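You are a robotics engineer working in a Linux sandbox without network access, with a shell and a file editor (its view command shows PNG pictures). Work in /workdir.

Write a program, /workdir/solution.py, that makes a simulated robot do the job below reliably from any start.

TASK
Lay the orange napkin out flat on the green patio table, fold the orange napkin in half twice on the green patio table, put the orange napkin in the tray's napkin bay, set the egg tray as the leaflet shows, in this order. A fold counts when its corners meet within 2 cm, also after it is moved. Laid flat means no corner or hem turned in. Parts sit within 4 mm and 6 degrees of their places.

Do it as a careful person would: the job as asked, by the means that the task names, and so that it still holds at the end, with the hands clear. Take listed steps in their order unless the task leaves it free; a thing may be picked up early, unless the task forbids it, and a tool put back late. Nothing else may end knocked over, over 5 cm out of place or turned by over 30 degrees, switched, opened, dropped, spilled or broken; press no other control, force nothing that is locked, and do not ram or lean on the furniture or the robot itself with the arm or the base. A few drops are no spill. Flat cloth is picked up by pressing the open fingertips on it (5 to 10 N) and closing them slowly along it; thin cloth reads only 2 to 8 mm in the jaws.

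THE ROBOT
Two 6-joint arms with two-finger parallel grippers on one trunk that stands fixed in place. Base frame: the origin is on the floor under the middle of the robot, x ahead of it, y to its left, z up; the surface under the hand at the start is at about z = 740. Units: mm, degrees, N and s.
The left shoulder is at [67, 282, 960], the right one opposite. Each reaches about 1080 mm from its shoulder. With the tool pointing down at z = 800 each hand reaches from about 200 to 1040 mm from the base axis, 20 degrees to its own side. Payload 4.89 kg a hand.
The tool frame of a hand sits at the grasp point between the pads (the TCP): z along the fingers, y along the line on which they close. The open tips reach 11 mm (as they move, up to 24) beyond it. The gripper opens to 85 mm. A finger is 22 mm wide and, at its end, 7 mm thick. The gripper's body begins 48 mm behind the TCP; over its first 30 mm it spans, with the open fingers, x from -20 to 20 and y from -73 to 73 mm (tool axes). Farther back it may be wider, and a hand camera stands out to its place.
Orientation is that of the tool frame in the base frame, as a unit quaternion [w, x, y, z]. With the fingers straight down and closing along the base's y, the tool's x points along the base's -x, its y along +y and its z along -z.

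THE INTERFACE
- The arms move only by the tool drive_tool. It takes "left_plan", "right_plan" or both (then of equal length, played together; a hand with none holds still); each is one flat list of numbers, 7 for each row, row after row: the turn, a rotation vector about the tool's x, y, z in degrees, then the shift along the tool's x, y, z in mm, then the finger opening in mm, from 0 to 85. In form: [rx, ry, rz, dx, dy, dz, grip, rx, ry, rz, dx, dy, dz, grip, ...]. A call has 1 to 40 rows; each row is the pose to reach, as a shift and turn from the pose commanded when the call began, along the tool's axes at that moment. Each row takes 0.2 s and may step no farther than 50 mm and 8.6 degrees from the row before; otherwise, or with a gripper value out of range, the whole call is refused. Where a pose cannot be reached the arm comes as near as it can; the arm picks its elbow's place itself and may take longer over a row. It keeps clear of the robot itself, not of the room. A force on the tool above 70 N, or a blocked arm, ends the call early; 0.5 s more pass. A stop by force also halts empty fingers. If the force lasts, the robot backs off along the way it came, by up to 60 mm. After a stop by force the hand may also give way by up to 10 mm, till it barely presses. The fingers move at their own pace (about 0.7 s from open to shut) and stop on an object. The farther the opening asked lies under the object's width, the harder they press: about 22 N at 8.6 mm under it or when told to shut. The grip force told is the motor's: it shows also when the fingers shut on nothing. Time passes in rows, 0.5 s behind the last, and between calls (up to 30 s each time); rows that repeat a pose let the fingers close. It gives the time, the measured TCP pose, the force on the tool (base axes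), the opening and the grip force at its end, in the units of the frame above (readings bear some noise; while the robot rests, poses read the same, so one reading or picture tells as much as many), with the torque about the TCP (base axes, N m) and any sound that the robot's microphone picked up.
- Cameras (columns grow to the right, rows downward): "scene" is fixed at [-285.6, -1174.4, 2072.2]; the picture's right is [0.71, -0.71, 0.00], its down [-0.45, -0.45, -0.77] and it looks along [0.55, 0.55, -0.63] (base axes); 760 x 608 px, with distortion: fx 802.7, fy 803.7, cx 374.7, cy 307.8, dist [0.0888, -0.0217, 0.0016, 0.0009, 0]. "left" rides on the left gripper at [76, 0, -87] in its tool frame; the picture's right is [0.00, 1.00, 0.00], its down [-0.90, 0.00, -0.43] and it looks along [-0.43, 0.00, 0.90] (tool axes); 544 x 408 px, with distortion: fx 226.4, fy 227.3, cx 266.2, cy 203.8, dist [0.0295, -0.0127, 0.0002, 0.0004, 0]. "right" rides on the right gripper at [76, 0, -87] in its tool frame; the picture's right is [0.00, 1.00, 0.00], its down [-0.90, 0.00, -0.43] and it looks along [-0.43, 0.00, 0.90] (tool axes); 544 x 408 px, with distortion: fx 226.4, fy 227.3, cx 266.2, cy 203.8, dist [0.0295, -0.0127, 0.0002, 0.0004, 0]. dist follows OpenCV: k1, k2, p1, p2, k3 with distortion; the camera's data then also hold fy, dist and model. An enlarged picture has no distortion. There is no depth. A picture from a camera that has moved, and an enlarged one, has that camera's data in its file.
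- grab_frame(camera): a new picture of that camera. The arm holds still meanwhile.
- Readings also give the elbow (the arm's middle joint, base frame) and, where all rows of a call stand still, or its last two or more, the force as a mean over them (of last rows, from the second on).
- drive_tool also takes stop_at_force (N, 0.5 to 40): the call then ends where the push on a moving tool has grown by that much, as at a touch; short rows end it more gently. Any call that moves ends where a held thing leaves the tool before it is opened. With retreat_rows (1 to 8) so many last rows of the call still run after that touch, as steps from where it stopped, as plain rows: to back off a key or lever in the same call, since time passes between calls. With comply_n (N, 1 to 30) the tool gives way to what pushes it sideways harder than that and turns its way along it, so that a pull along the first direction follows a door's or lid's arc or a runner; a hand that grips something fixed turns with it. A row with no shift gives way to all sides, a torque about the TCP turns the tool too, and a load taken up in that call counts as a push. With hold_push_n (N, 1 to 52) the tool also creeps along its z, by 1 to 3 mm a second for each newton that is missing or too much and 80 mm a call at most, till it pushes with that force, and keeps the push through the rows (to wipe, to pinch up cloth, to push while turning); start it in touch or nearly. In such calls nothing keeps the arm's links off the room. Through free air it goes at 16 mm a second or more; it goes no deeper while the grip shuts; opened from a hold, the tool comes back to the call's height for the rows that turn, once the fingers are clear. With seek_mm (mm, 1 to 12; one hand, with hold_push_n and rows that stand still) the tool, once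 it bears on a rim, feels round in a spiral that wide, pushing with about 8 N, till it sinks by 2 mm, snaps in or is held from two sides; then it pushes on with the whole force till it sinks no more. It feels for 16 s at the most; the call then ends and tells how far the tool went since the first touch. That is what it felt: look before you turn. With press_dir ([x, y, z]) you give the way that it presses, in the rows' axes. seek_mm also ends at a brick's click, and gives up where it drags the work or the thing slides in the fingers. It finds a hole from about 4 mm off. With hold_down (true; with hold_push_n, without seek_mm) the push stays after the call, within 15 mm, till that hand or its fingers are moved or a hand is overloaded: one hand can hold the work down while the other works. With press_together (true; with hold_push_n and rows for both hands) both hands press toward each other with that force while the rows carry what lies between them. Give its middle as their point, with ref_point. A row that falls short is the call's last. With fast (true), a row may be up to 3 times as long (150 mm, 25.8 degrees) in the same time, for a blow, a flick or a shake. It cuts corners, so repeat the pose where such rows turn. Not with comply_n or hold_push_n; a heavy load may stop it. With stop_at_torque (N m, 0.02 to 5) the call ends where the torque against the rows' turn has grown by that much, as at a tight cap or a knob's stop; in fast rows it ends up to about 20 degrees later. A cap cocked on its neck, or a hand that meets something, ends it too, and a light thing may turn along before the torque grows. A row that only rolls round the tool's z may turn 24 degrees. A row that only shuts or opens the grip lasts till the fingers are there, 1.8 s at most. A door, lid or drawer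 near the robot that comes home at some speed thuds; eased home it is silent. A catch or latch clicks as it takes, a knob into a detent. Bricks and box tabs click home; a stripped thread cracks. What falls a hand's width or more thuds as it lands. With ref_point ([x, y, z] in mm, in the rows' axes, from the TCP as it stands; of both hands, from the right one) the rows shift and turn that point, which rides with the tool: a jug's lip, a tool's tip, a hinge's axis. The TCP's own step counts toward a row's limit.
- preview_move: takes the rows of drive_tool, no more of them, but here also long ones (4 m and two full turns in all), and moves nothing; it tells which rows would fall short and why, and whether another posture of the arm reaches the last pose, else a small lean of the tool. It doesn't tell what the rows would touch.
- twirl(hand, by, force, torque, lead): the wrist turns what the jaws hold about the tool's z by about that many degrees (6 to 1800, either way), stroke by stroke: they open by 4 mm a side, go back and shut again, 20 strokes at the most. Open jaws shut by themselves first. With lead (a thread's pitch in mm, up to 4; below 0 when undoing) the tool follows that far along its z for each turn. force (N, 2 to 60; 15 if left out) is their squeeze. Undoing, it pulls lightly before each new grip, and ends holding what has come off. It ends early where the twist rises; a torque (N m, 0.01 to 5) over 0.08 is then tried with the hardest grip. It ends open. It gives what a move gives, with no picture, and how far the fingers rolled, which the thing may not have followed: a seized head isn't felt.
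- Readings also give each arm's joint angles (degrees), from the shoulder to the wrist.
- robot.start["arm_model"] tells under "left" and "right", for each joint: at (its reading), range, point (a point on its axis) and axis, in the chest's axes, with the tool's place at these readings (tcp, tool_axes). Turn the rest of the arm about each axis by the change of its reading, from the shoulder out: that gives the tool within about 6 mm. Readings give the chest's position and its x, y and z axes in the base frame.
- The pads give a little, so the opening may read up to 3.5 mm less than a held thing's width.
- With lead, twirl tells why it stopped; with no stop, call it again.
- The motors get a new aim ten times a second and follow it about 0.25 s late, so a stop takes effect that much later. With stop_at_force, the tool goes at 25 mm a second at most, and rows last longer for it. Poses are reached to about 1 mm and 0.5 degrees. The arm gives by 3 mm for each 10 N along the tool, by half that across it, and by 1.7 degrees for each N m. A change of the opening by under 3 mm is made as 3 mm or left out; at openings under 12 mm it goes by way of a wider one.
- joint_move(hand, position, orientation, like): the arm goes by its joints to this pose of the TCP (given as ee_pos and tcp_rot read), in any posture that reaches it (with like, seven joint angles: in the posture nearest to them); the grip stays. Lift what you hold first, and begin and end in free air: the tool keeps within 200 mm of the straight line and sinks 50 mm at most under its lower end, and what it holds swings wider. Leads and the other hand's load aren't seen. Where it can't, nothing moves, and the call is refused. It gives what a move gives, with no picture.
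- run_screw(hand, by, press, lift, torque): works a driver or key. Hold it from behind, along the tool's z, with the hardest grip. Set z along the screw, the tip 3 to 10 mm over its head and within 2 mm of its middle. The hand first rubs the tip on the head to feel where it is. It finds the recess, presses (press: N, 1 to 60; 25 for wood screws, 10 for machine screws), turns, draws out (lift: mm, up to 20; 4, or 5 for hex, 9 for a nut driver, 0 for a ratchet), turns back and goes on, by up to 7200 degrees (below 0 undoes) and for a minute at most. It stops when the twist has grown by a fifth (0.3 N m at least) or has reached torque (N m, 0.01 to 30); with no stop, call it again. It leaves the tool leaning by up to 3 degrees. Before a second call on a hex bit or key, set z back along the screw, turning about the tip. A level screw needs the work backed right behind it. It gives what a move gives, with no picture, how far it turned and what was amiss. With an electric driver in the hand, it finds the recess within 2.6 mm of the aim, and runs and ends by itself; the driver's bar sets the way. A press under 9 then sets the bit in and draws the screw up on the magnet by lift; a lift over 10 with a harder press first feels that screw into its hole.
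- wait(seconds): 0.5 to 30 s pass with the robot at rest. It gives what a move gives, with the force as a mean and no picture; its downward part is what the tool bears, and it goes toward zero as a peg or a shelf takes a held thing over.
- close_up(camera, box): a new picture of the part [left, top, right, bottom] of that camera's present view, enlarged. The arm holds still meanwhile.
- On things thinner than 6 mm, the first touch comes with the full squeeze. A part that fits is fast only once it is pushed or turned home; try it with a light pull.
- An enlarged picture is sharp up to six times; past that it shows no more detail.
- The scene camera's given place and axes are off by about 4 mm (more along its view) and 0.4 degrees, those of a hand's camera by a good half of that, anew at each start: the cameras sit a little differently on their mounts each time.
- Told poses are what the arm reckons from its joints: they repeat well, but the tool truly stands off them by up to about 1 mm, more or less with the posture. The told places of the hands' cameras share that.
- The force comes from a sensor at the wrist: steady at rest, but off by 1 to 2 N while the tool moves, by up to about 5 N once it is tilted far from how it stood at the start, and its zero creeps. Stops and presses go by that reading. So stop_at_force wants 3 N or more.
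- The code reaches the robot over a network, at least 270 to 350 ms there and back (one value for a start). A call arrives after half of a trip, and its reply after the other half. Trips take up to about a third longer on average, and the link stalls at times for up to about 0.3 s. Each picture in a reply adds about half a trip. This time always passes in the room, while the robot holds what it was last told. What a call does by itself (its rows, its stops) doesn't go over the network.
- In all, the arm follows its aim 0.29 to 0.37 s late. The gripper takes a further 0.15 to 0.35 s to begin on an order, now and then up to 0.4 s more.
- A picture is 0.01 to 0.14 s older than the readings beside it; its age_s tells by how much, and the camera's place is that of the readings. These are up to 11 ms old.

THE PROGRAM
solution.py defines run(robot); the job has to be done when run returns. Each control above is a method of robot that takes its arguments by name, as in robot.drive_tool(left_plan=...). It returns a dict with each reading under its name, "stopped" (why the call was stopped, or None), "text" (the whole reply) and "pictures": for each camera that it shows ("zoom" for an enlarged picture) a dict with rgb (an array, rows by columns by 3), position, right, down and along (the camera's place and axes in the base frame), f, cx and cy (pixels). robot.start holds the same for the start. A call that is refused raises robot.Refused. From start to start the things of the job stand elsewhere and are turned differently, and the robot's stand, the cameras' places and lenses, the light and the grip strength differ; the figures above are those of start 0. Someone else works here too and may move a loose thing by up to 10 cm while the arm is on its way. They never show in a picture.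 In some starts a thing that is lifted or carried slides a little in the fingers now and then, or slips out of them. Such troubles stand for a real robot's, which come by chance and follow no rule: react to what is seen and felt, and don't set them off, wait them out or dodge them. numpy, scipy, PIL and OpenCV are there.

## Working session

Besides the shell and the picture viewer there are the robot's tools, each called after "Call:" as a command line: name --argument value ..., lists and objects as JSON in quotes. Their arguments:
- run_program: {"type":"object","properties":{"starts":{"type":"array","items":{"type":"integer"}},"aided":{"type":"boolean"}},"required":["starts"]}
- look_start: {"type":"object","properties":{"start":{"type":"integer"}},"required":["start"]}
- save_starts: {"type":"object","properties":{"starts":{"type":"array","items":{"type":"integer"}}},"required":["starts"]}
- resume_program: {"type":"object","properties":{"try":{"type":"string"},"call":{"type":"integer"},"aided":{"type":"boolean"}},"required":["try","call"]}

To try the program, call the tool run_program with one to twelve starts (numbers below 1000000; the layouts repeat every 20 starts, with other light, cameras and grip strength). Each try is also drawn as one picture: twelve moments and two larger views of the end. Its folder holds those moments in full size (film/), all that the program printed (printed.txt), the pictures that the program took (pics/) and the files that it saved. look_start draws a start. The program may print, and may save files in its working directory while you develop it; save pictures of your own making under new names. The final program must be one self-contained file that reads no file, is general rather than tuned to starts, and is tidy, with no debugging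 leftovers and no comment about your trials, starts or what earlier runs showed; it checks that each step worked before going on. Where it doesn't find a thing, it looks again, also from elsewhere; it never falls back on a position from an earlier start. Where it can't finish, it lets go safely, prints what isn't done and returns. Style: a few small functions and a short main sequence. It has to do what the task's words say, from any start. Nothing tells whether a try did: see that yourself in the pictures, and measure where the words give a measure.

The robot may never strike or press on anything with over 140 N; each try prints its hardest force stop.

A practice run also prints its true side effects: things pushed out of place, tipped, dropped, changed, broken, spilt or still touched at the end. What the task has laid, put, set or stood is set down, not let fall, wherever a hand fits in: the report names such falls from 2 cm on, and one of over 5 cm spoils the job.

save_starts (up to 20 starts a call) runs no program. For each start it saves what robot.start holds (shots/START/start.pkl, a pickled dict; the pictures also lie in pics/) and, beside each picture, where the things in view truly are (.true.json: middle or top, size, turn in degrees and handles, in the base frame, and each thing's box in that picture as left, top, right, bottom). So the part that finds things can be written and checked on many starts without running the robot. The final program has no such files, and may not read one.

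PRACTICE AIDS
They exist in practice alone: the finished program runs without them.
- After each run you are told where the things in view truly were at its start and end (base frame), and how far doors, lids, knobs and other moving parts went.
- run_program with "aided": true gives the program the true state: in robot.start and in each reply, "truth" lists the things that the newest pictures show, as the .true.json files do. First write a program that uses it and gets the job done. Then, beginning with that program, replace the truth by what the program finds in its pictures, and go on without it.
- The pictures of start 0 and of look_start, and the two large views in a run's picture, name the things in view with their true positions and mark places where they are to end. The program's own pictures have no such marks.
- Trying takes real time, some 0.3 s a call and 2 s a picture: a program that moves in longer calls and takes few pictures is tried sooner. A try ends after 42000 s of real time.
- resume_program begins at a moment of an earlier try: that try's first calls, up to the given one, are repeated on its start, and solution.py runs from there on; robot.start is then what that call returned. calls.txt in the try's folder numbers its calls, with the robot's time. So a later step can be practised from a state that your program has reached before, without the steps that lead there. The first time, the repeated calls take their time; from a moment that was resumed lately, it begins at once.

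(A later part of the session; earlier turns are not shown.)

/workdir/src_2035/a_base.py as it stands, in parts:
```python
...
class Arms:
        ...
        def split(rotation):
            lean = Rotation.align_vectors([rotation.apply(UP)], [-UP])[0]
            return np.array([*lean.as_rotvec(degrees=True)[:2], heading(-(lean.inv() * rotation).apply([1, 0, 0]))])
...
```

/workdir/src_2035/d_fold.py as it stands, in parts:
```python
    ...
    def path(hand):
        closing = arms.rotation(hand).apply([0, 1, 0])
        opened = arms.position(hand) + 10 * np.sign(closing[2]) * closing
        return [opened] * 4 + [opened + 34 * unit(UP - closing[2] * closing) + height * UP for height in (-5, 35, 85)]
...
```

Call:
run_program --starts '[120,121,122,123,124,125,126,127,128,129,130,131]'

```text
start 120: the program ran to its end; ended at 1295 s after 503 calls; force stops 0; side effects: none; picture: runs/044_start120/film.png
truly, at the start (base frame, mm): orange napkin middle [758.0, 88.0, 759.0], its own corners [[736.0, 119.0, 741.0], [662.0, 52.0, 741.0], [827.0, 41.0, 743.0], [822.0, 161.0, 741.0]], 24% lying open; green patio table top [830.0, 20.0, 740.0], turned -90.0 degrees; tray's napkin bay top [749.0, 358.0, 746.0], turned -90.0 degrees; egg cup middle [898.0, -261.0, 762.0], turned 42.0 degrees; boiled egg middle [829.0, -152.0, 768.0], turned 159.0 degrees; egg cup middle [566.0, -128.0, 762.0], turned 35.0 degrees; boiled egg middle [707.0, -256.0, 768.0], turned -109.0 degrees; salt pot middle [631.0, -278.0, 767.0], turned 36.0 degrees; pepper pot middle [705.0, -164.0, 767.0], turned -84.0 degrees; honey pot middle [526.0, -371.0, 762.0], turned -28.0 degrees; honey pot lid middle [703.0, -458.0, 756.0], turned -135.0 degrees;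 egg tray middle [688.0, 358.0, 753.0], turned -90.0 degrees; leaflet middle [1067.0, -247.0, 873.0], turned -90.0 degrees; divider board middle [635.0, -713.0, 776.0], turned -90.0 degrees
truly, at the end (base frame, mm): orange napkin middle [742.0, 352.0, 753.0], its own corners [[664.0, 289.0, 747.0], [670.0, 287.0, 750.0], [671.0, 283.0, 751.0], [666.0, 290.0, 751.0]], 24% lying open; green patio table top [830.0, 20.0, 740.0], turned -90.0 degrees; tray's napkin bay top [749.0, 358.0, 746.0], turned -90.0 degrees; egg cup middle [616.0, 426.0, 768.0], turned 73.0 degrees; boiled egg middle [616.0, 289.0, 808.0], turned 83.0 degrees; egg cup middle [616.0, 289.0, 768.0], turned 36.0 degrees; boiled egg middle [616.0, 426.0, 808.0], turned -78.0 degrees; salt pot middle [554.0, 398.0, 773.0], turned 18.0 degrees; pepper pot middle [555.0, 318.0, 773.0], turned -69.0 degrees; honey pot middle [609.0, 359.0, 768.0], turned -142.0 degrees; honey pot lid middle [609.0, 359.0, 806.0], turned -45.0 degrees; egg tray middle [688.0, 358.0, 753.0], turned -90.0 degrees; divider board middle [635.0, -713.0, 776.0], turned -90.0 degrees; cane plate middle [548.0, -760.0, 757.0], turned -90.0 degrees

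start 121: the program ran to its end; ended at 1711 s after 596 calls; force stops 0; side effects: none; picture: runs/044_start121/film.png
truly, at the start (base frame, mm): orange napkin middle [694.0, -81.0, 756.0], its own corners [[658.0, -47.0, 741.0], [610.0, -135.0, 742.0], [801.0, -84.0, 741.0], [722.0, 0.0, 741.0]], 28% lying open; green patio table top [730.0, -80.0, 740.0], turned -90.0 degrees; tray's napkin bay top [649.0, 258.0, 746.0], turned -90.0 degrees; egg cup middle [533.0, -228.0, 762.0], turned 173.0 degrees; boiled egg middle [456.0, -435.0, 768.0], turned -179.0 degrees; egg cup middle [737.0, -547.0, 762.0], turned -38.0 degrees; boiled egg middle [784.0, -363.0, 768.0], turned -27.0 degrees; salt pot middle [664.0, -261.0, 767.0], turned -60.0 degrees; pepper pot middle [445.0, -353.0, 767.0], turned 97.0 degrees; honey pot middle [779.0, -162.0, 762.0], turned -106.0 degrees; honey pot lid middle [588.0, -435.0, 756.0], turned 102.0 degrees; leaflet middle [944.0, -339.0, 873.0], turned -94.0 degrees; egg tray middle [588.0, 258.0, 753.0], turned -90.0 degrees
truly, at the end (base frame, mm): orange napkin middle [642.0, 256.0, 751.0], its own corners [[569.0, 188.0, 747.0], [577.0, 182.0, 753.0], [576.0, 182.0, 752.0], [573.0, 181.0, 751.0]], 25% lying open; green patio table top [730.0, -80.0, 740.0], turned -90.0 degrees; tray's napkin bay top [649.0, 258.0, 746.0], turned -90.0 degrees; egg cup middle [516.0, 327.0, 768.0], turned 171.0 degrees; boiled egg middle [516.0, 327.0, 808.0], turned -179.0 degrees; egg cup middle [516.0, 189.0, 768.0], turned -38.0 degrees; boiled egg middle [516.0, 189.0, 808.0], turned 48.0 degrees; salt pot middle [454.0, 298.0, 773.0], turned 0.0 degrees; pepper pot middle [454.0, 218.0, 773.0], turned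 37.0 degrees; honey pot middle [510.0, 258.0, 768.0], turned 43.0 degrees; honey pot lid middle [510.0, 258.0, 799.0], turned -168.0 degrees; egg tray middle [588.0, 258.0, 753.0], turned -90.0 degrees; divider board middle [535.0, -813.0, 776.0], turned -90.0 degrees

start 122: the program ran to its end; ended at 1184 s after 443 calls; force stops 0; side effects: none; picture: runs/044_start122/film.png
truly, at the start (base frame, mm): orange napkin middle [588.0, 135.0, 758.0], its own corners [[568.0, 170.0, 741.0], [500.0, 118.0, 741.0], [657.0, 55.0, 741.0], [707.0, 146.0, 752.0]], 24% lying open; green patio table top [680.0, 120.0, 740.0], turned -90.0 degrees; tray's napkin bay top [599.0, 458.0, 746.0], turned -90.0 degrees; egg cup middle [692.0, -62.0, 762.0], turned 0.0 degrees; boiled egg middle [460.0, -30.0, 768.0], turned -3.0 degrees; egg cup middle [523.0, -249.0, 762.0], turned -174.0 degrees; boiled egg middle [536.0, -40.0, 768.0], turned -69.0 degrees; salt pot middle [367.0, -216.0, 767.0], turned -104.0 degrees; pepper pot middle [507.0, -184.0, 767.0], turned -33.0 degrees; honey pot middle [609.0, -350.0, 762.0], turned -89.0 degrees; honey pot lid middle [378.0, 26.0, 756.0], turned -165.0 degrees; egg tray middle [538.0, 458.0, 753.0], turned -90.0 degrees; leaflet middle [886.0, -191.0, 873.0], turned -94.0 degrees
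truly, at the end (base frame, mm): orange napkin middle [593.0, 456.0, 749.0], its own corners [[519.0, 387.0, 757.0], [525.0, 383.0, 759.0], [523.0, 383.0, 758.0], [525.0, 390.0, 746.0]], 25% lying open; green patio table top [680.0, 120.0, 740.0], turned -90.0 degrees; tray's napkin bay top [599.0, 458.0, 746.0], turned -90.0 degrees; egg cup middle [465.0, 389.0, 768.0], turned -46.0 degrees; boiled egg middle [465.0, 389.0, 808.0], turned -48.0 degrees; egg cup middle [466.0, 528.0, 768.0], turned 108.0 degrees; salt pot middle [403.0, 498.0, 773.0], turned -105.0 degrees; pepper pot middle [404.0, 418.0, 773.0], turned -34.0 degrees; honey pot middle [460.0, 459.0, 768.0], turned 1.0 degrees; honey pot lid middle [460.0, 459.0, 799.0], turned -75.0 degrees; divider board middle [485.0, -613.0, 776.0], turned -90.0 degrees; egg tray middle [538.0, 458.0, 753.0], turned -90.0 degrees; grooved shelf board middle [535.0, -660.0, 776.0], turned -90.0 degrees; cane plate middle [398.0, -660.0, 757.0], turned -90.0 degrees; divider board middle [485.0, -707.0, 776.0], turned -90.0 degrees; plain shelf board middle [585.0, -660.0, 776.0], turned -90.0 degrees

start 123: the program ran to its end; ended at 1497 s after 586 calls; force stops 0; side effects: none; picture: runs/044_start123/film.png
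truly, at the start (base frame, mm): orange napkin middle [667.0, 27.0, 759.0], its own corners [[622.0, 51.0, 741.0], [599.0, -39.0, 741.0], [761.0, 25.0, 741.0], [708.0, 131.0, 741.0]], 25% lying open; green patio table top [780.0, 20.0, 740.0], turned -90.0 degrees; tray's napkin bay top [699.0, 358.0, 746.0], turned -90.0 degrees; egg cup middle [776.0, -159.0, 762.0], turned -156.0 degrees; boiled egg middle [587.0, -211.0, 768.0], turned -97.0 degrees; egg cup middle [736.0, -422.0, 762.0], turned -5.0 degrees; boiled egg middle [479.0, -39.0, 768.0], turned 51.0 degrees; salt pot middle [631.0, -318.0, 767.0], turned -140.0 degrees; pepper pot middle [666.0, -482.0, 767.0], turned 159.0 degrees; honey pot middle [549.0, -402.0, 762.0], turned -49.0 degrees; honey pot lid middle [701.0, -177.0, 756.0], turned 167.0 degrees; egg tray middle [638.0, 358.0, 753.0], turned -90.0 degrees; leaflet middle [964.0, -219.0, 873.0], turned -92.0 degrees
truly, at the end (base frame, mm): orange napkin middle [688.0, 358.0, 750.0], its own corners [[621.0, 282.0, 765.0], [618.0, 290.0, 762.0], [621.0, 281.0, 747.0], [615.0, 284.0, 753.0]], 26% lying open; green patio table top [780.0, 20.0, 740.0], turned -90.0 degrees; tray's napkin bay top [699.0, 358.0, 746.0], turned -90.0 degrees; egg cup middle [566.0, 427.0, 768.0], turned -154.0 degrees; boiled egg middle [566.0, 427.0, 808.0], turned -14.0 degrees; egg cup middle [566.0, 289.0, 768.0], turned 135.0 degrees; boiled egg middle [566.0, 288.0, 808.0], turned 51.0 degrees; salt pot middle [503.0, 398.0, 773.0], turned -138.0 degrees; pepper pot middle [504.0, 318.0, 773.0], turned 160.0 degrees; honey pot middle [561.0, 357.0, 768.0], turned 41.0 degrees; honey pot lid middle [561.0, 356.0, 799.0], turned -73.0 degrees;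 egg tray middle [638.0, 358.0, 753.0], turned -90.0 degrees; divider board middle [585.0, -713.0, 776.0], turned -90.0 degrees; cane plate middle [498.0, -760.0, 757.0], turned -90.0 degrees; grooved shelf board middle [635.0, -760.0, 776.0], turned -90.0 degrees

start 124: the program ran to its end; ended at 955 s after 364 calls; force stops 0; side effects: none; picture: runs/044_start124/film.png
truly, at the start (base frame, mm): orange napkin middle [736.0, 104.0, 760.0], its own corners [[697.0, 131.0, 741.0], [689.0, 22.0, 741.0], [846.0, 84.0, 741.0], [802.0, 200.0, 763.0]], 23% lying open; green patio table top [830.0, 70.0, 740.0], turned -90.0 degrees; tray's napkin bay top [749.0, 408.0, 746.0], turned -90.0 degrees; egg cup middle [791.0, -369.0, 762.0], turned 26.0 degrees; boiled egg middle [528.0, 5.0, 768.0], turned 37.0 degrees; egg cup middle [581.0, -87.0, 762.0], turned 81.0 degrees; boiled egg middle [617.0, -278.0, 768.0], turned -91.0 degrees; salt pot middle [692.0, -425.0, 767.0], turned 124.0 degrees; pepper pot middle [661.0, -80.0, 767.0], turned -15.0 degrees; honey pot middle [803.0, -82.0, 762.0], turned 123.0 degrees; honey pot lid middle [531.0, -250.0, 756.0], turned 178.0 degrees; egg tray middle [688.0, 408.0, 753.0], turned -90.0 degrees
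truly, at the end (base frame, mm): orange napkin middle [739.0, 406.0, 752.0], its own corners [[679.0, 327.0, 749.0], [674.0, 333.0, 748.0], [675.0, 340.0, 752.0], [690.0, 331.0, 746.0]], 24% lying open; green patio table top [830.0, 70.0, 740.0], turned -90.0 degrees; tray's napkin bay top [749.0, 408.0, 746.0], turned -90.0 degrees; egg cup middle [615.0, 340.0, 768.0], turned 73.0 degrees; boiled egg middle [615.0, 340.0, 808.0], turned 111.0 degrees; egg cup middle [616.0, 478.0, 768.0], turned 77.0 degrees; boiled egg middle [616.0, 478.0, 808.0], turned -90.0 degrees; salt pot middle [553.0, 449.0, 773.0], turned 154.0 degrees; pepper pot middle [554.0, 368.0, 773.0], turned -61.0 degrees; honey pot middle [610.0, 409.0, 768.0], turned -88.0 degrees; honey pot lid middle [610.0, 410.0, 799.0], turned -92.0 degrees; divider board middle [635.0, -663.0, 776.0], turned -90.0 degrees; egg tray middle [688.0, 408.0, 753.0], turned -90.0 degrees; cane plate middle [548.0, -710.0, 757.0], turned -90.0 degrees; grooved shelf board middle [685.0, -710.0, 776.0], turned -90.0 degrees; divider board middle [635.0, -757.0, 776.0], turned -90.0 degrees

start 125: the program ran to its end; ended at 984 s after 364 calls; force stops 0; side effects: none; picture: runs/044_start125/film.png
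truly, at the start (base frame, mm): orange napkin middle [646.0, 4.0, 759.0], its own corners [[610.0, 32.0, 741.0], [562.0, -34.0, 741.0], [743.0, -58.0, 741.0], [708.0, 102.0, 741.0]], 26% lying open; green patio table top [780.0, 20.0, 740.0], turned -90.0 degrees; tray's napkin bay top [699.0, 358.0, 746.0], turned -90.0 degrees; egg cup middle [493.0, -505.0, 762.0], turned -146.0 degrees; boiled egg middle [605.0, -144.0, 768.0], turned -85.0 degrees; egg cup middle [577.0, -498.0, 762.0], turned 35.0 degrees; boiled egg middle [711.0, -453.0, 768.0], turned -175.0 degrees; salt pot middle [497.0, -66.0, 767.0], turned -170.0 degrees; pepper pot middle [824.0, -149.0, 767.0], turned -141.0 degrees; honey pot middle [628.0, -399.0, 762.0], turned 0.0 degrees; honey pot lid middle [620.0, -276.0, 756.0], turned -163.0 degrees; egg tray middle [638.0, 358.0, 753.0], turned -90.0 degrees
truly, at the end (base frame, mm): orange napkin middle [690.0, 358.0, 754.0], its own corners [[619.0, 280.0, 747.0], [632.0, 286.0, 747.0], [630.0, 283.0, 750.0], [620.0, 278.0, 747.0]], 25% lying open; green patio table top [780.0, 20.0, 740.0], turned -90.0 degrees; tray's napkin bay top [699.0, 358.0, 746.0], turned -90.0 degrees; egg cup middle [566.0, 290.0, 768.0], turned -115.0 degrees; boiled egg middle [566.0, 427.0, 808.0], turned -101.0 degrees; egg cup middle [566.0, 428.0, 768.0], turned 36.0 degrees; boiled egg middle [566.0, 290.0, 808.0], turned -172.0 degrees; salt pot middle [504.0, 398.0, 773.0], turned -154.0 degrees; pepper pot middle [505.0, 319.0, 773.0], turned -140.0 degrees; honey pot middle [559.0, 358.0, 768.0], turned 90.0 degrees; honey pot lid middle [559.0, 358.0, 799.0], turned -74.0 degrees; egg tray middle [638.0, 358.0, 753.0], turned -90.0 degrees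; divider board middle [585.0, -713.0, 776.0], turned -90.0 degrees; cane plate middle [498.0, -760.0, 757.0], turned -90.0 degrees; grooved shelf board middle [635.0, -760.0, 776.0], turned -90.0 degrees

start 126: the program ran to its end; ended at 1962 s after 684 calls; force stops 0; side effects: none; picture: runs/044_start126/film.png
truly, at the start (base frame, mm): orange napkin middle [834.0, -13.0, 760.0], its own corners [[801.0, 9.0, 741.0], [784.0, -100.0, 741.0], [921.0, -27.0, 741.0], [938.0, 55.0, 741.0]], 25% lying open; green patio table top [880.0, -80.0, 740.0], turned -90.0 degrees; tray's napkin bay top [799.0, 258.0, 746.0], turned -90.0 degrees; egg cup middle [704.0, -330.0, 762.0], turned -99.0 degrees; boiled egg middle [809.0, -227.0, 768.0], turned -131.0 degrees; egg cup middle [605.0, -270.0, 762.0], turned 107.0 degrees; boiled egg middle [853.0, -513.0, 768.0], turned -166.0 degrees; salt pot middle [579.0, -550.0, 767.0], turned 155.0 degrees; pepper pot middle [923.0, -189.0, 767.0], turned 147.0 degrees; honey pot middle [768.0, -527.0, 762.0], turned 144.0 degrees; honey pot lid middle [701.0, -237.0, 756.0], turned 3.0 degrees; egg tray middle [738.0, 258.0, 753.0], turned -90.0 degrees
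truly, at the end (base frame, mm): orange napkin middle [790.0, 257.0, 755.0], its own corners [[719.0, 189.0, 747.0], [717.0, 193.0, 750.0], [720.0, 182.0, 753.0], [721.0, 189.0, 750.0]], 24% lying open; green patio table top [880.0, -80.0, 740.0], turned -90.0 degrees; tray's napkin bay top [799.0, 258.0, 746.0], turned -90.0 degrees; egg cup middle [666.0, 189.0, 768.0], turned -104.0 degrees; boiled egg middle [666.0, 189.0, 808.0], turned -115.0 degrees; egg cup middle [666.0, 327.0, 768.0], turned 105.0 degrees; boiled egg middle [666.0, 327.0, 808.0], turned -124.0 degrees; salt pot middle [604.0, 298.0, 773.0], turned 155.0 degrees; pepper pot middle [605.0, 217.0, 773.0], turned 162.0 degrees; honey pot middle [660.0, 259.0, 768.0], turned -126.0 degrees; honey pot lid middle [660.0, 258.0, 799.0], turned 108.0 degrees

start 127: the program ran to its end; ended at 1139 s after 415 calls; force stops 0; side effects: none; picture: runs/044_start127/film.png
truly, at the start (base frame, mm): orange napkin middle [709.0, 138.0, 760.0], its own corners [[697.0, 175.0, 741.0], [626.0, 145.0, 741.0], [784.0, 44.0, 741.0], [802.0, 190.0, 750.0]], 23% lying open; green patio table top [780.0, 120.0, 740.0], turned -90.0 degrees; tray's napkin bay top [699.0, 458.0, 746.0], turned -90.0 degrees; egg cup middle [588.0, -198.0, 762.0], turned -80.0 degrees; boiled egg middle [645.0, -96.0, 760.0], turned -86.0 degrees; egg cup middle [624.0, -50.0, 762.0], turned -111.0 degrees; boiled egg middle [532.0, -69.0, 768.0], turned -165.0 degrees; salt pot middle [575.0, -269.0, 767.0], turned 108.0 degrees; pepper pot middle [503.0, -285.0, 767.0], turned -119.0 degrees; honey pot middle [632.0, -333.0, 762.0], turned -160.0 degrees; honey pot lid middle [767.0, -310.0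, 756.0], turned 52.0 degrees; egg tray middle [638.0, 458.0, 753.0], turned -90.0 degrees; leaflet middle [957.0, -229.0, 873.0], turned -98.0 degrees
truly, at the end (base frame, mm): orange napkin middle [698.0, 447.0, 750.0], its own corners [[620.0, 377.0, 750.0], [624.0, 374.0, 747.0], [623.0, 376.0, 747.0], [622.0, 381.0, 752.0]], 25% lying open; green patio table top [780.0, 120.0, 740.0], turned -90.0 degrees; tray's napkin bay top [699.0, 458.0, 746.0], turned -90.0 degrees; egg cup middle [566.0, 527.0, 768.0], turned -18.0 degrees; boiled egg middle [567.0, 388.0, 808.0], turned 79.0 degrees; egg cup middle [567.0, 388.0, 768.0], turned -71.0 degrees; boiled egg middle [566.0, 527.0, 808.0], turned -165.0 degrees; salt pot middle [504.0, 498.0, 773.0], turned 107.0 degrees; pepper pot middle [504.0, 417.0, 773.0], turned -120.0 degrees; honey pot middle [560.0, 458.0, 768.0], turned -66.0 degrees; honey pot lid middle [560.0, 459.0, 799.0], turned -164.0 degrees; divider board middle [585.0, -613.0, 776.0], turned -90.0 degrees; egg tray middle [638.0, 458.0, 753.0], turned -90.0 degrees; cane plate middle [498.0, -660.0, 757.0], turned -90.0 degrees; grooved shelf board middle [635.0, -660.0, 776.0], turned -90.0 degrees; divider board middle [585.0, -707.0, 776.0], turned -90.0 degrees

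start 128: the program ran to its end; ended at 909 s after 349 calls; force stops 0; side effects: none; picture: runs/044_start128/film.png
truly, at the start (base frame, mm): orange napkin middle [702.0, 106.0, 760.0], its own corners [[666.0, 139.0, 741.0], [618.0, 57.0, 742.0], [776.0, 68.0, 741.0], [788.0, 201.0, 741.0]], 27% lying open; green patio table top [780.0, 120.0, 740.0], turned -90.0 degrees; tray's napkin bay top [699.0, 458.0, 746.0], turned -90.0 degrees; egg cup middle [637.0, -420.0, 762.0], turned -152.0 degrees; boiled egg middle [573.0, -244.0, 768.0], turned -92.0 degrees; egg cup middle [583.0, -129.0, 762.0], turned 8.0 degrees; boiled egg middle [611.0, -42.0, 768.0], turned 0.0 degrees; salt pot middle [499.0, -23.0, 767.0], turned -25.0 degrees; pepper pot middle [479.0, -130.0, 767.0], turned -6.0 degrees; honey pot middle [511.0, -296.0, 762.0], turned -95.0 degrees; honey pot lid middle [831.0, -302.0, 756.0], turned -8.0 degrees; egg tray middle [638.0, 458.0, 753.0], turned -90.0 degrees
truly, at the end (base frame, mm): orange napkin middle [694.0, 446.0, 750.0], its own corners [[620.0, 383.0, 759.0], [627.0, 374.0, 751.0], [621.0, 380.0, 749.0], [617.0, 380.0, 750.0]], 25% lying open; green patio table top [780.0, 120.0, 740.0], turned -90.0 degrees; tray's napkin bay top [699.0, 458.0, 746.0], turned -90.0 degrees; egg cup middle [567.0, 389.0, 768.0], turned -92.0 degrees; boiled egg middle [565.0, 527.0, 808.0], turned -92.0 degrees; egg cup middle [565.0, 527.0, 768.0], turned 22.0 degrees; boiled egg middle [567.0, 389.0, 808.0], turned -30.0 degrees; salt pot middle [505.0, 498.0, 773.0], turned -42.0 degrees; pepper pot middle [504.0, 418.0, 773.0], turned -7.0 degrees; honey pot middle [559.0, 459.0, 768.0], turned 11.0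 degrees; honey pot lid middle [559.0, 459.0, 799.0], turned 81.0 degrees; divider board middle [585.0, -613.0, 776.0], turned -90.0 degrees; egg tray middle [638.0, 458.0, 753.0], turned -90.0 degrees; cane plate middle [498.0, -660.0, 757.0], turned -90.0 degrees; grooved shelf board middle [635.0, -660.0, 776.0], turned -90.0 degrees; divider board middle [585.0, -707.0, 776.0], turned -90.0 degrees

start 129: the program ran to its end; ended at 1119 s after 433 calls; force stops 0; side effects: none; picture: runs/044_start129/film.png
truly, at the start (base frame, mm): orange napkin middle [802.0, 105.0, 759.0], its own corners [[771.0, 142.0, 741.0], [744.0, 42.0, 741.0], [854.0, 83.0, 745.0], [826.0, 196.0, 741.0]], 23% lying open; green patio table top [830.0, 70.0, 740.0], turned -90.0 degrees; tray's napkin bay top [749.0, 408.0, 746.0], turned -90.0 degrees; egg cup middle [595.0, -169.0, 762.0], turned -101.0 degrees; boiled egg middle [743.0, -139.0, 768.0], turned 28.0 degrees; egg cup middle [819.0, -340.0, 762.0], turned 116.0 degrees; boiled egg middle [562.0, -243.0, 768.0], turned 174.0 degrees; salt pot middle [582.0, -77.0, 767.0], turned -130.0 degrees; pepper pot middle [867.0, -211.0, 767.0], turned -84.0 degrees; honey pot middle [763.0, -425.0, 762.0], turned -169.0 degrees; honey pot lid middle [692.0, -275.0, 756.0], turned -159.0 degrees; egg tray middle [688.0, 408.0, 753.0], turned -90.0 degrees; leaflet middle [1016.0, -163.0, 873.0], turned -88.0 degrees
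truly, at the end (base frame, mm): orange napkin middle [748.0, 400.0, 752.0], its own corners [[672.0, 339.0, 752.0], [675.0, 335.0, 755.0], [679.0, 330.0, 752.0], [679.0, 335.0, 750.0]], 24% lying open; green patio table top [830.0, 70.0, 740.0], turned -90.0 degrees; tray's napkin bay top [749.0, 408.0, 746.0], turned -90.0 degrees; egg cup middle [617.0, 338.0, 768.0], turned -100.0 degrees; boiled egg middle [617.0, 338.0, 808.0], turned 43.0 degrees; egg cup middle [616.0, 477.0, 768.0], turned -155.0 degrees; boiled egg middle [616.0, 477.0, 808.0], turned -172.0 degrees; salt pot middle [554.0, 448.0, 773.0], turned -135.0 degrees; pepper pot middle [554.0, 368.0, 773.0], turned -83.0 degrees; honey pot middle [610.0, 407.0, 768.0], turned -84.0 degrees; honey pot lid middle [611.0, 407.0, 799.0], turned -70.0 degrees; divider board middle [635.0, -663.0, 776.0], turned -90.0 degrees; egg tray middle [688.0, 408.0, 753.0], turned -90.0 degrees; cane plate middle [548.0, -710.0, 757.0], turned -90.0 degrees; grooved shelf board middle [685.0, -710.0, 776.0], turned -90.0 degrees; divider board middle [635.0, -757.0, 776.0], turned -90.0 degrees

start 130: the program ran to its end; ended at 962 s after 355 calls; force stops 0; side effects: none; picture: runs/044_start130/film.png
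truly, at the start (base frame, mm): orange napkin middle [737.0, 188.0, 760.0], its own corners [[707.0, 221.0, 741.0], [647.0, 138.0, 746.0], [801.0, 136.0, 741.0], [855.0, 250.0, 741.0]], 27% lying open; green patio table top [830.0, 120.0, 740.0], turned -90.0 degrees; tray's napkin bay top [749.0, 458.0, 746.0], turned -90.0 degrees; egg cup middle [663.0, -272.0, 762.0], turned 178.0 degrees; boiled egg middle [717.0, -127.0, 768.0], turned -30.0 degrees; egg cup middle [828.0, -41.0, 762.0], turned -64.0 degrees; boiled egg middle [569.0, -36.0, 768.0], turned -64.0 degrees; salt pot middle [700.0, -61.0, 767.0], turned 33.0 degrees; pepper pot middle [586.0, -136.0, 767.0], turned 97.0 degrees; honey pot middle [918.0, -87.0, 762.0], turned -10.0 degrees; honey pot lid middle [602.0, -399.0, 756.0], turned -1.0 degrees; egg tray middle [688.0, 458.0, 753.0], turned -90.0 degrees
truly, at the end (base frame, mm): orange napkin middle [741.0, 453.0, 750.0], its own corners [[668.0, 380.0, 750.0], [675.0, 376.0, 752.0], [673.0, 378.0, 751.0], [671.0, 382.0, 750.0]], 25% lying open; green patio table top [830.0, 120.0, 740.0], turned -90.0 degrees; tray's napkin bay top [749.0, 458.0, 746.0], turned -90.0 degrees; egg cup middle [615.0, 527.0, 768.0], turned 178.0 degrees; boiled egg middle [615.0, 527.0, 808.0], turned 0.0 degrees; egg cup middle [616.0, 388.0, 768.0], turned -108.0 degrees; boiled egg middle [617.0, 388.0, 808.0], turned -63.0 degrees; salt pot middle [554.0, 497.0, 773.0], turned 37.0 degrees; pepper pot middle [554.0, 418.0, 773.0], turned 111.0 degrees; honey pot middle [611.0, 457.0, 768.0], turned 84.0 degrees; honey pot lid middle [611.0, 456.0, 799.0], turned 88.0 degrees; divider board middle [635.0, -613.0, 776.0], turned -90.0 degrees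; cane plate middle [548.0, -660.0, 757.0], turned -90.0 degrees; egg tray middle [688.0, 458.0, 753.0], turned -90.0 degrees; divider board middle [635.0, -707.0, 776.0], turned -90.0 degrees; grooved shelf board middle [685.0, -660.0, 776.0], turned -90.0 degrees

start 131: the program ran to its end; ended at 1226 s after 443 calls; force stops 0; side effects: none; picture: runs/044_start131/film.png
truly, at the start (base frame, mm): orange napkin middle [614.0, 145.0, 758.0], its own corners [[578.0, 171.0, 741.0], [535.0, 85.0, 741.0], [713.0, 121.0, 741.0], [654.0, 255.0, 743.0]], 22% lying open; green patio table top [680.0, 70.0, 740.0], turned -90.0 degrees; tray's napkin bay top [599.0, 408.0, 746.0], turned -90.0 degrees; egg cup middle [400.0, -439.0, 762.0], turned -160.0 degrees; boiled egg middle [626.0, -81.0, 768.0], turned -18.0 degrees; egg cup middle [552.0, -403.0, 762.0], turned 151.0 degrees; boiled egg middle [596.0, -262.0, 768.0], turned -19.0 degrees; salt pot middle [396.0, -318.0, 767.0], turned 178.0 degrees; pepper pot middle [645.0, -345.0, 767.0], turned -6.0 degrees; honey pot middle [434.0, -221.0, 762.0], turned 94.0 degrees; honey pot lid middle [723.0, -441.0, 756.0], turned -70.0 degrees; egg tray middle [538.0, 408.0, 753.0], turned -90.0 degrees; leaflet middle [874.0, -112.0, 873.0], turned -86.0 degrees; divider board middle [485.0, -663.0, 776.0], turned -90.0 degrees; roof board middle [635.0, -710.0, 790.0], turned -90.0 degrees; roof board middle [685.0, -710.0, 790.0], turned -90.0 degrees
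truly, at the end (base frame, mm): orange napkin middle [596.0, 400.0, 752.0], its own corners [[531.0, 329.0, 751.0], [522.0, 340.0, 751.0], [524.0, 330.0, 747.0], [527.0, 330.0, 749.0]], 24% lying open; green patio table top [680.0, 70.0, 740.0], turned -90.0 degrees; tray's napkin bay top [599.0, 408.0, 746.0], turned -90.0 degrees; egg cup middle [466.0, 340.0, 768.0], turned -161.0 degrees; boiled egg middle [466.0, 340.0, 808.0], turned 27.0 degrees; egg cup middle [466.0, 477.0, 768.0], turned 150.0 degrees; boiled egg middle [466.0, 477.0, 808.0], turned -18.0 degrees; salt pot middle [403.0, 448.0, 773.0], turned 178.0 degrees; pepper pot middle [404.0, 367.0, 773.0], turned 70.0 degrees; honey pot middle [460.0, 408.0, 768.0], turned -175.0 degrees; honey pot lid middle [460.0, 409.0, 799.0], turned 19.0 degrees; egg tray middle [538.0, 408.0, 753.0], turned -90.0 degrees; divider board middle [485.0, -663.0, 776.0], turned -90.0 degrees; grooved shelf board middle [535.0, -710.0, 776.0], turned -90.0 degrees; cane plate middle [398.0, -710.0, 757.0], turned -90.0 degrees; plain shelf board middle [585.0, -710.0, 776.0], turned -90.0 degrees
```

View /workdir/runs/044_start120/film.png

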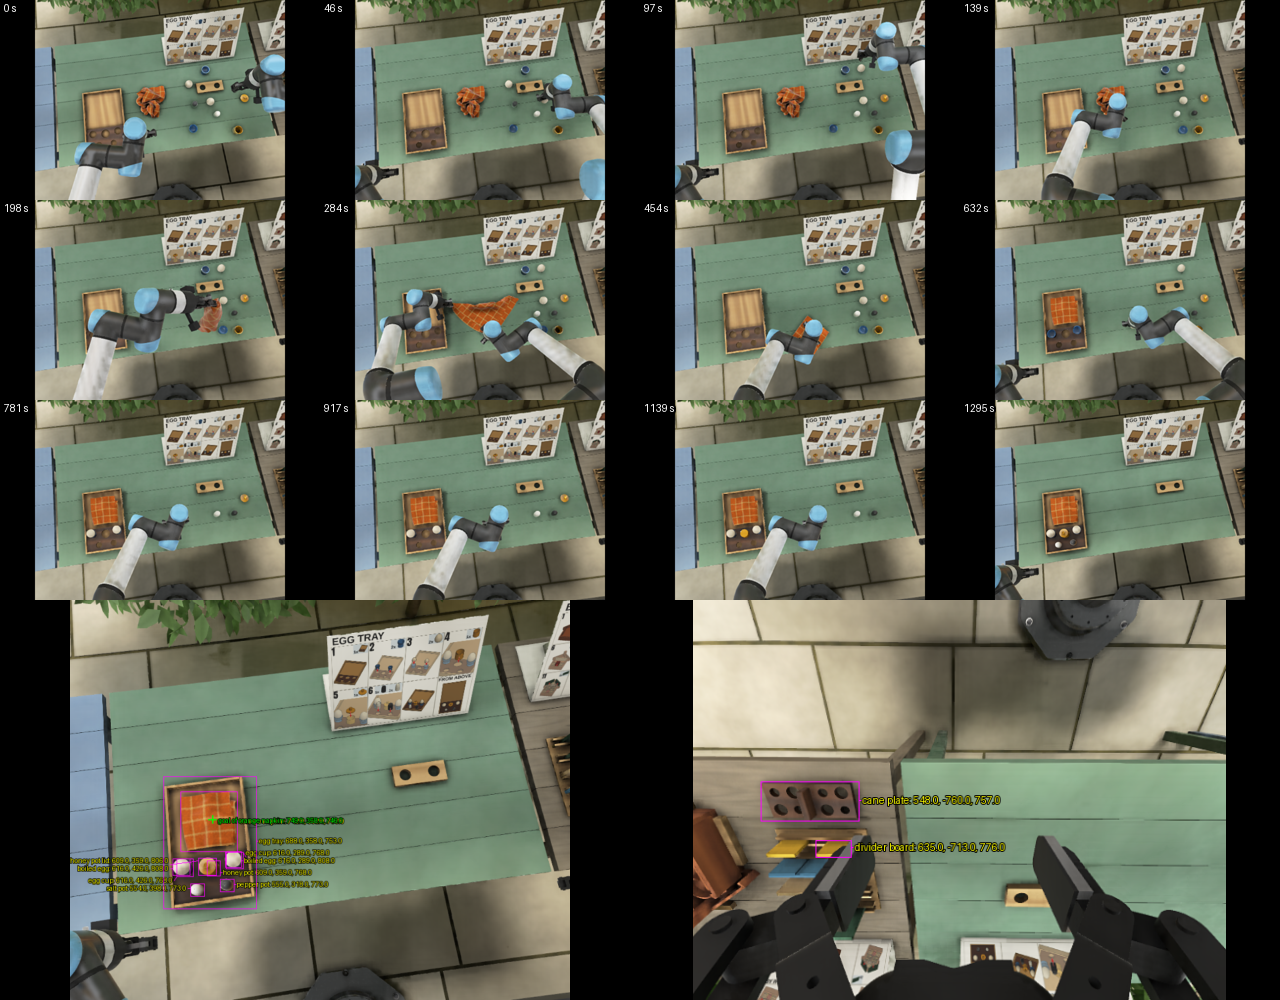

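View /workdir/runs/044_start122/film.png

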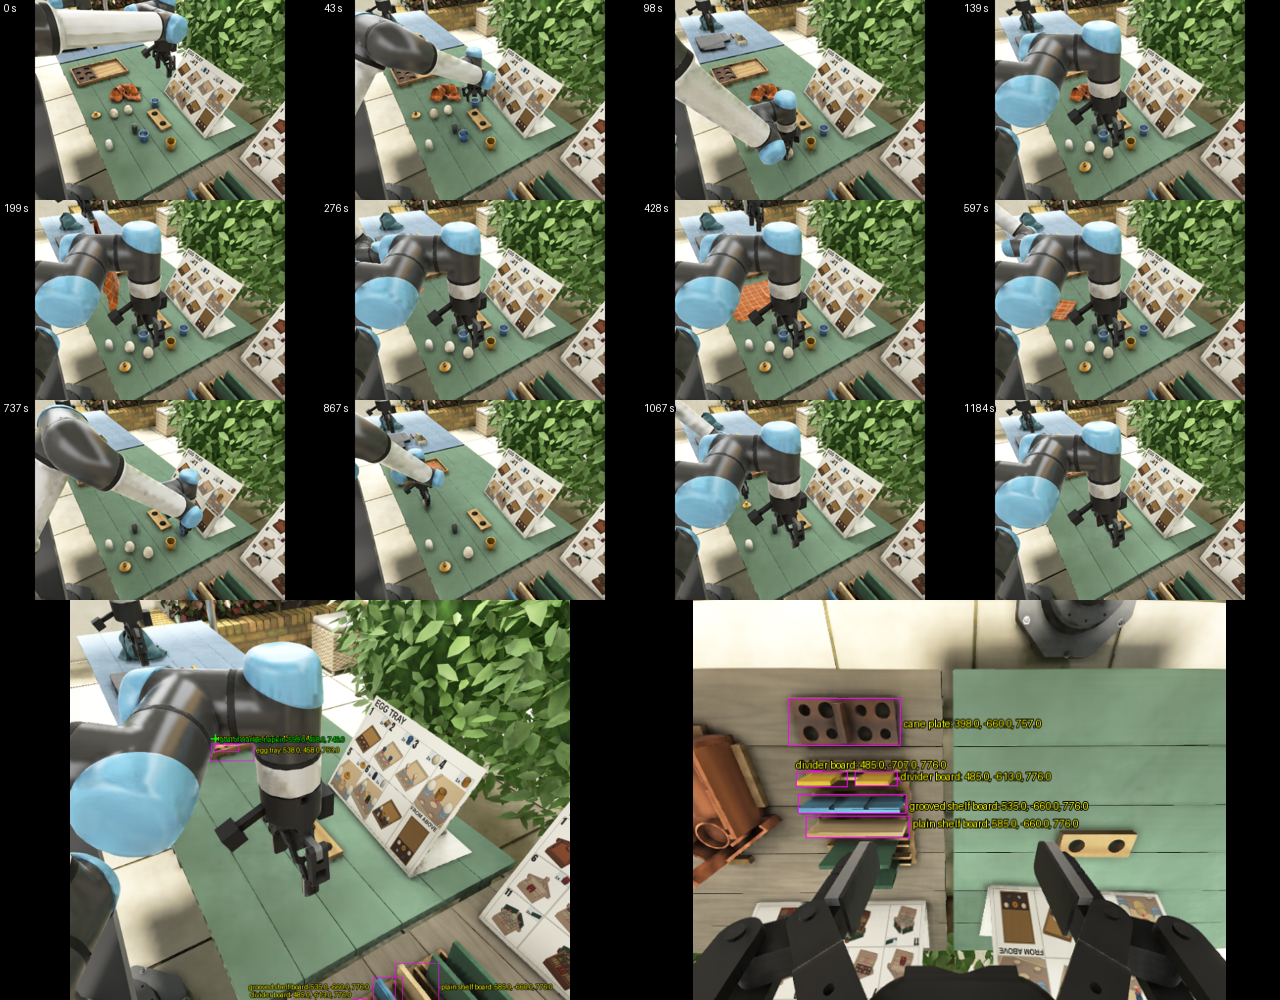

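```bash
cd /workdir
for d in runs/044_*; do echo $d $(cat $d/printed.txt | wc -c) $(ls $d/film | wc -l); done; ls runs/044_start120/film; ls runs/044_start120/pics | tail -40; tail -70 runs/044_start120/calls.txt | tr '\n' ';'
```

```text
runs/044_start120 0 12
runs/044_start121 0 12
runs/044_start122 0 12
runs/044_start123 0 12
runs/044_start124 0 12
runs/044_start125 0 12
runs/044_start126 0 12
runs/044_start127 0 12
runs/044_start128 0 12
runs/044_start129 0 12
runs/044_start130 0 12
runs/044_start131 0 12
00_0s.png
01_46s.png
02_97s.png
03_139s.png
04_198s.png
05_284s.png
06_454s.png
07_632s.png
08_781s.png
09_917s.png
10_1139s.png
11_1295s.png
397_zoom.json
397_zoom.png
408_zoom.json
408_zoom.png
410_zoom.json
410_zoom.png
420_zoom.json
420_zoom.png
422_zoom.json
422_zoom.png
447_zoom.json
447_zoom.png
449_zoom.json
449_zoom.png
474_zoom.json
474_zoom.png
476_zoom.json
476_zoom.png
501_zoom.json
501_zoom.png
503_zoom.json
503_zoom.png
513_zoom.json
513_zoom.png
515_zoom.json
515_zoom.png
525_zoom.json
525_zoom.png
527_zoom.json
527_zoom.png
537_zoom.json
537_zoom.png
539_zoom.json
539_zoom.png
548_zoom.json
548_zoom.png
551_zoom.json
551_zoom.png
561_zoom.json
561_zoom.png
434 1125.8 s drive_tool;435 1127.0 s drive_tool;436 1129.6 s drive_tool;437 1130.8 s drive_tool;438 1133.5 s drive_tool;439 1138.9 s drive_tool;440 1142.5 s drive_tool;441 1144.2 s drive_tool;442 1146.2 s drive_tool;443 1148.2 s drive_tool;444 1148.5 s close_up;445 1152.4 s drive_tool;446 1152.8 s close_up;447 1157.6 s drive_tool;448 1160.6 s drive_tool;449 1162.2 s drive_tool;450 1167.4 s drive_tool;451 1168.6 s drive_tool;452 1171.9 s drive_tool;453 1173.5 s drive_tool;454 1175.1 s drive_tool;455 1176.5 s drive_tool;456 1176.9 s close_up;457 1180.5 s drive_tool;458 1180.9 s close_up;459 1184.2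 s drive_tool;460 1187.1 s drive_tool;461 1188.7 s drive_tool;462 1192.3 s drive_tool;463 1196.0 s drive_tool;464 1197.8 s drive_tool;465 1199.8 s drive_tool;466 1203.9 s drive_tool;467 1204.3 s close_up;468 1208.4 s drive_tool;469 1208.9 s close_up;470 1214.3 s drive_tool;471 1217.2 s drive_tool;472 1219.0 s drive_tool;473 1225.7 s drive_tool;474 1226.9 s drive_tool;475 1230.2 s drive_tool;476 1231.8 s drive_tool;477 1233.6 s drive_tool;478 1235.6 s drive_tool;479 1236.0 s close_up;480 1238.9 s drive_tool;481 1239.3 s close_up;482 1241.9 s drive_tool;483 1244.7 s drive_tool;484 1246.3 s drive_tool;485 1250.5 s drive_tool;486 1254.2 s drive_tool;487 1256.0 s drive_tool;488 1258.0 s drive_tool;489 1262.6 s drive_tool;490 1263.0 s close_up;491 1266.8 s drive_tool;492 1267.2 s close_up;493 1271.4 s drive_tool;494 1275.1 s drive_tool;495 1276.7 s drive_tool;496 1281.9 s drive_tool;497 1283.1 s drive_tool;498 1286.5 s drive_tool;499 1288.1 s drive_tool;500 1289.9 s drive_tool;501 1291.9 s drive_tool;502 1292.4 s close_up;503 1295.0 s drive_tool;
```

```bash
cd /workdir && cat > pm.py <<'EOF'
#!/usr/bin/env python
"""pm.py OUT cols width RUNDIR:from:to[:step] ...: montage of a run's own pictures (by picture number)"""
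import sys,glob,cv2,numpy as np,os
out,cols,w=sys.argv[1],int(sys.argv[2]),int(sys.argv[3]); T=[]
for a in sys.argv[4:]:
    p=a.split(':'); fs=sorted(glob.glob(f'/workdir/runs/{p[0]}/pics/*.png'),key=lambda f:int(os.path.basename(f).split('_')[0]))
    lo=int(p[1]); hi=int(p[2]) if len(p)>2 else lo
    fs=(fs[lo:hi or None] if len(p)>2 else [fs[lo]]) if lo<0 else [f for f in fs if lo<=int(os.path.basename(f).split('_')[0])<=hi]
    for f in fs:
        im=cv2.imread(f); s=min(w/im.shape[1],0.8*w/im.shape[0]); im=cv2.resize(im,None,fx=s,fy=s,interpolation=cv2.INTER_AREA)
        t=np.zeros((int(0.8*w)+1,w+1,3),np.uint8); t[:im.shape[0],:im.shape[1]]=im
        cv2.putText(t,p[0].split('start')[1]+':'+os.path.basename(f).split('_')[0],(2,14),0,0.5,(255,255,255),1); T.append(t)
T+= [T[0]*0]*(-len(T)%cols)
if os.path.exists(out): os.remove(out)
cv2.imwrite(out,np.vstack([np.hstack(T[i:i+cols]) for i in range(0,len(T),cols)]))
EOF
chmod +x pm.py; ./pm.py v/a.png 7 220 044_start120:310:561; ./pm.py v/b.png 7 220 044_start122:-28:0
```

```text
(no output)
```

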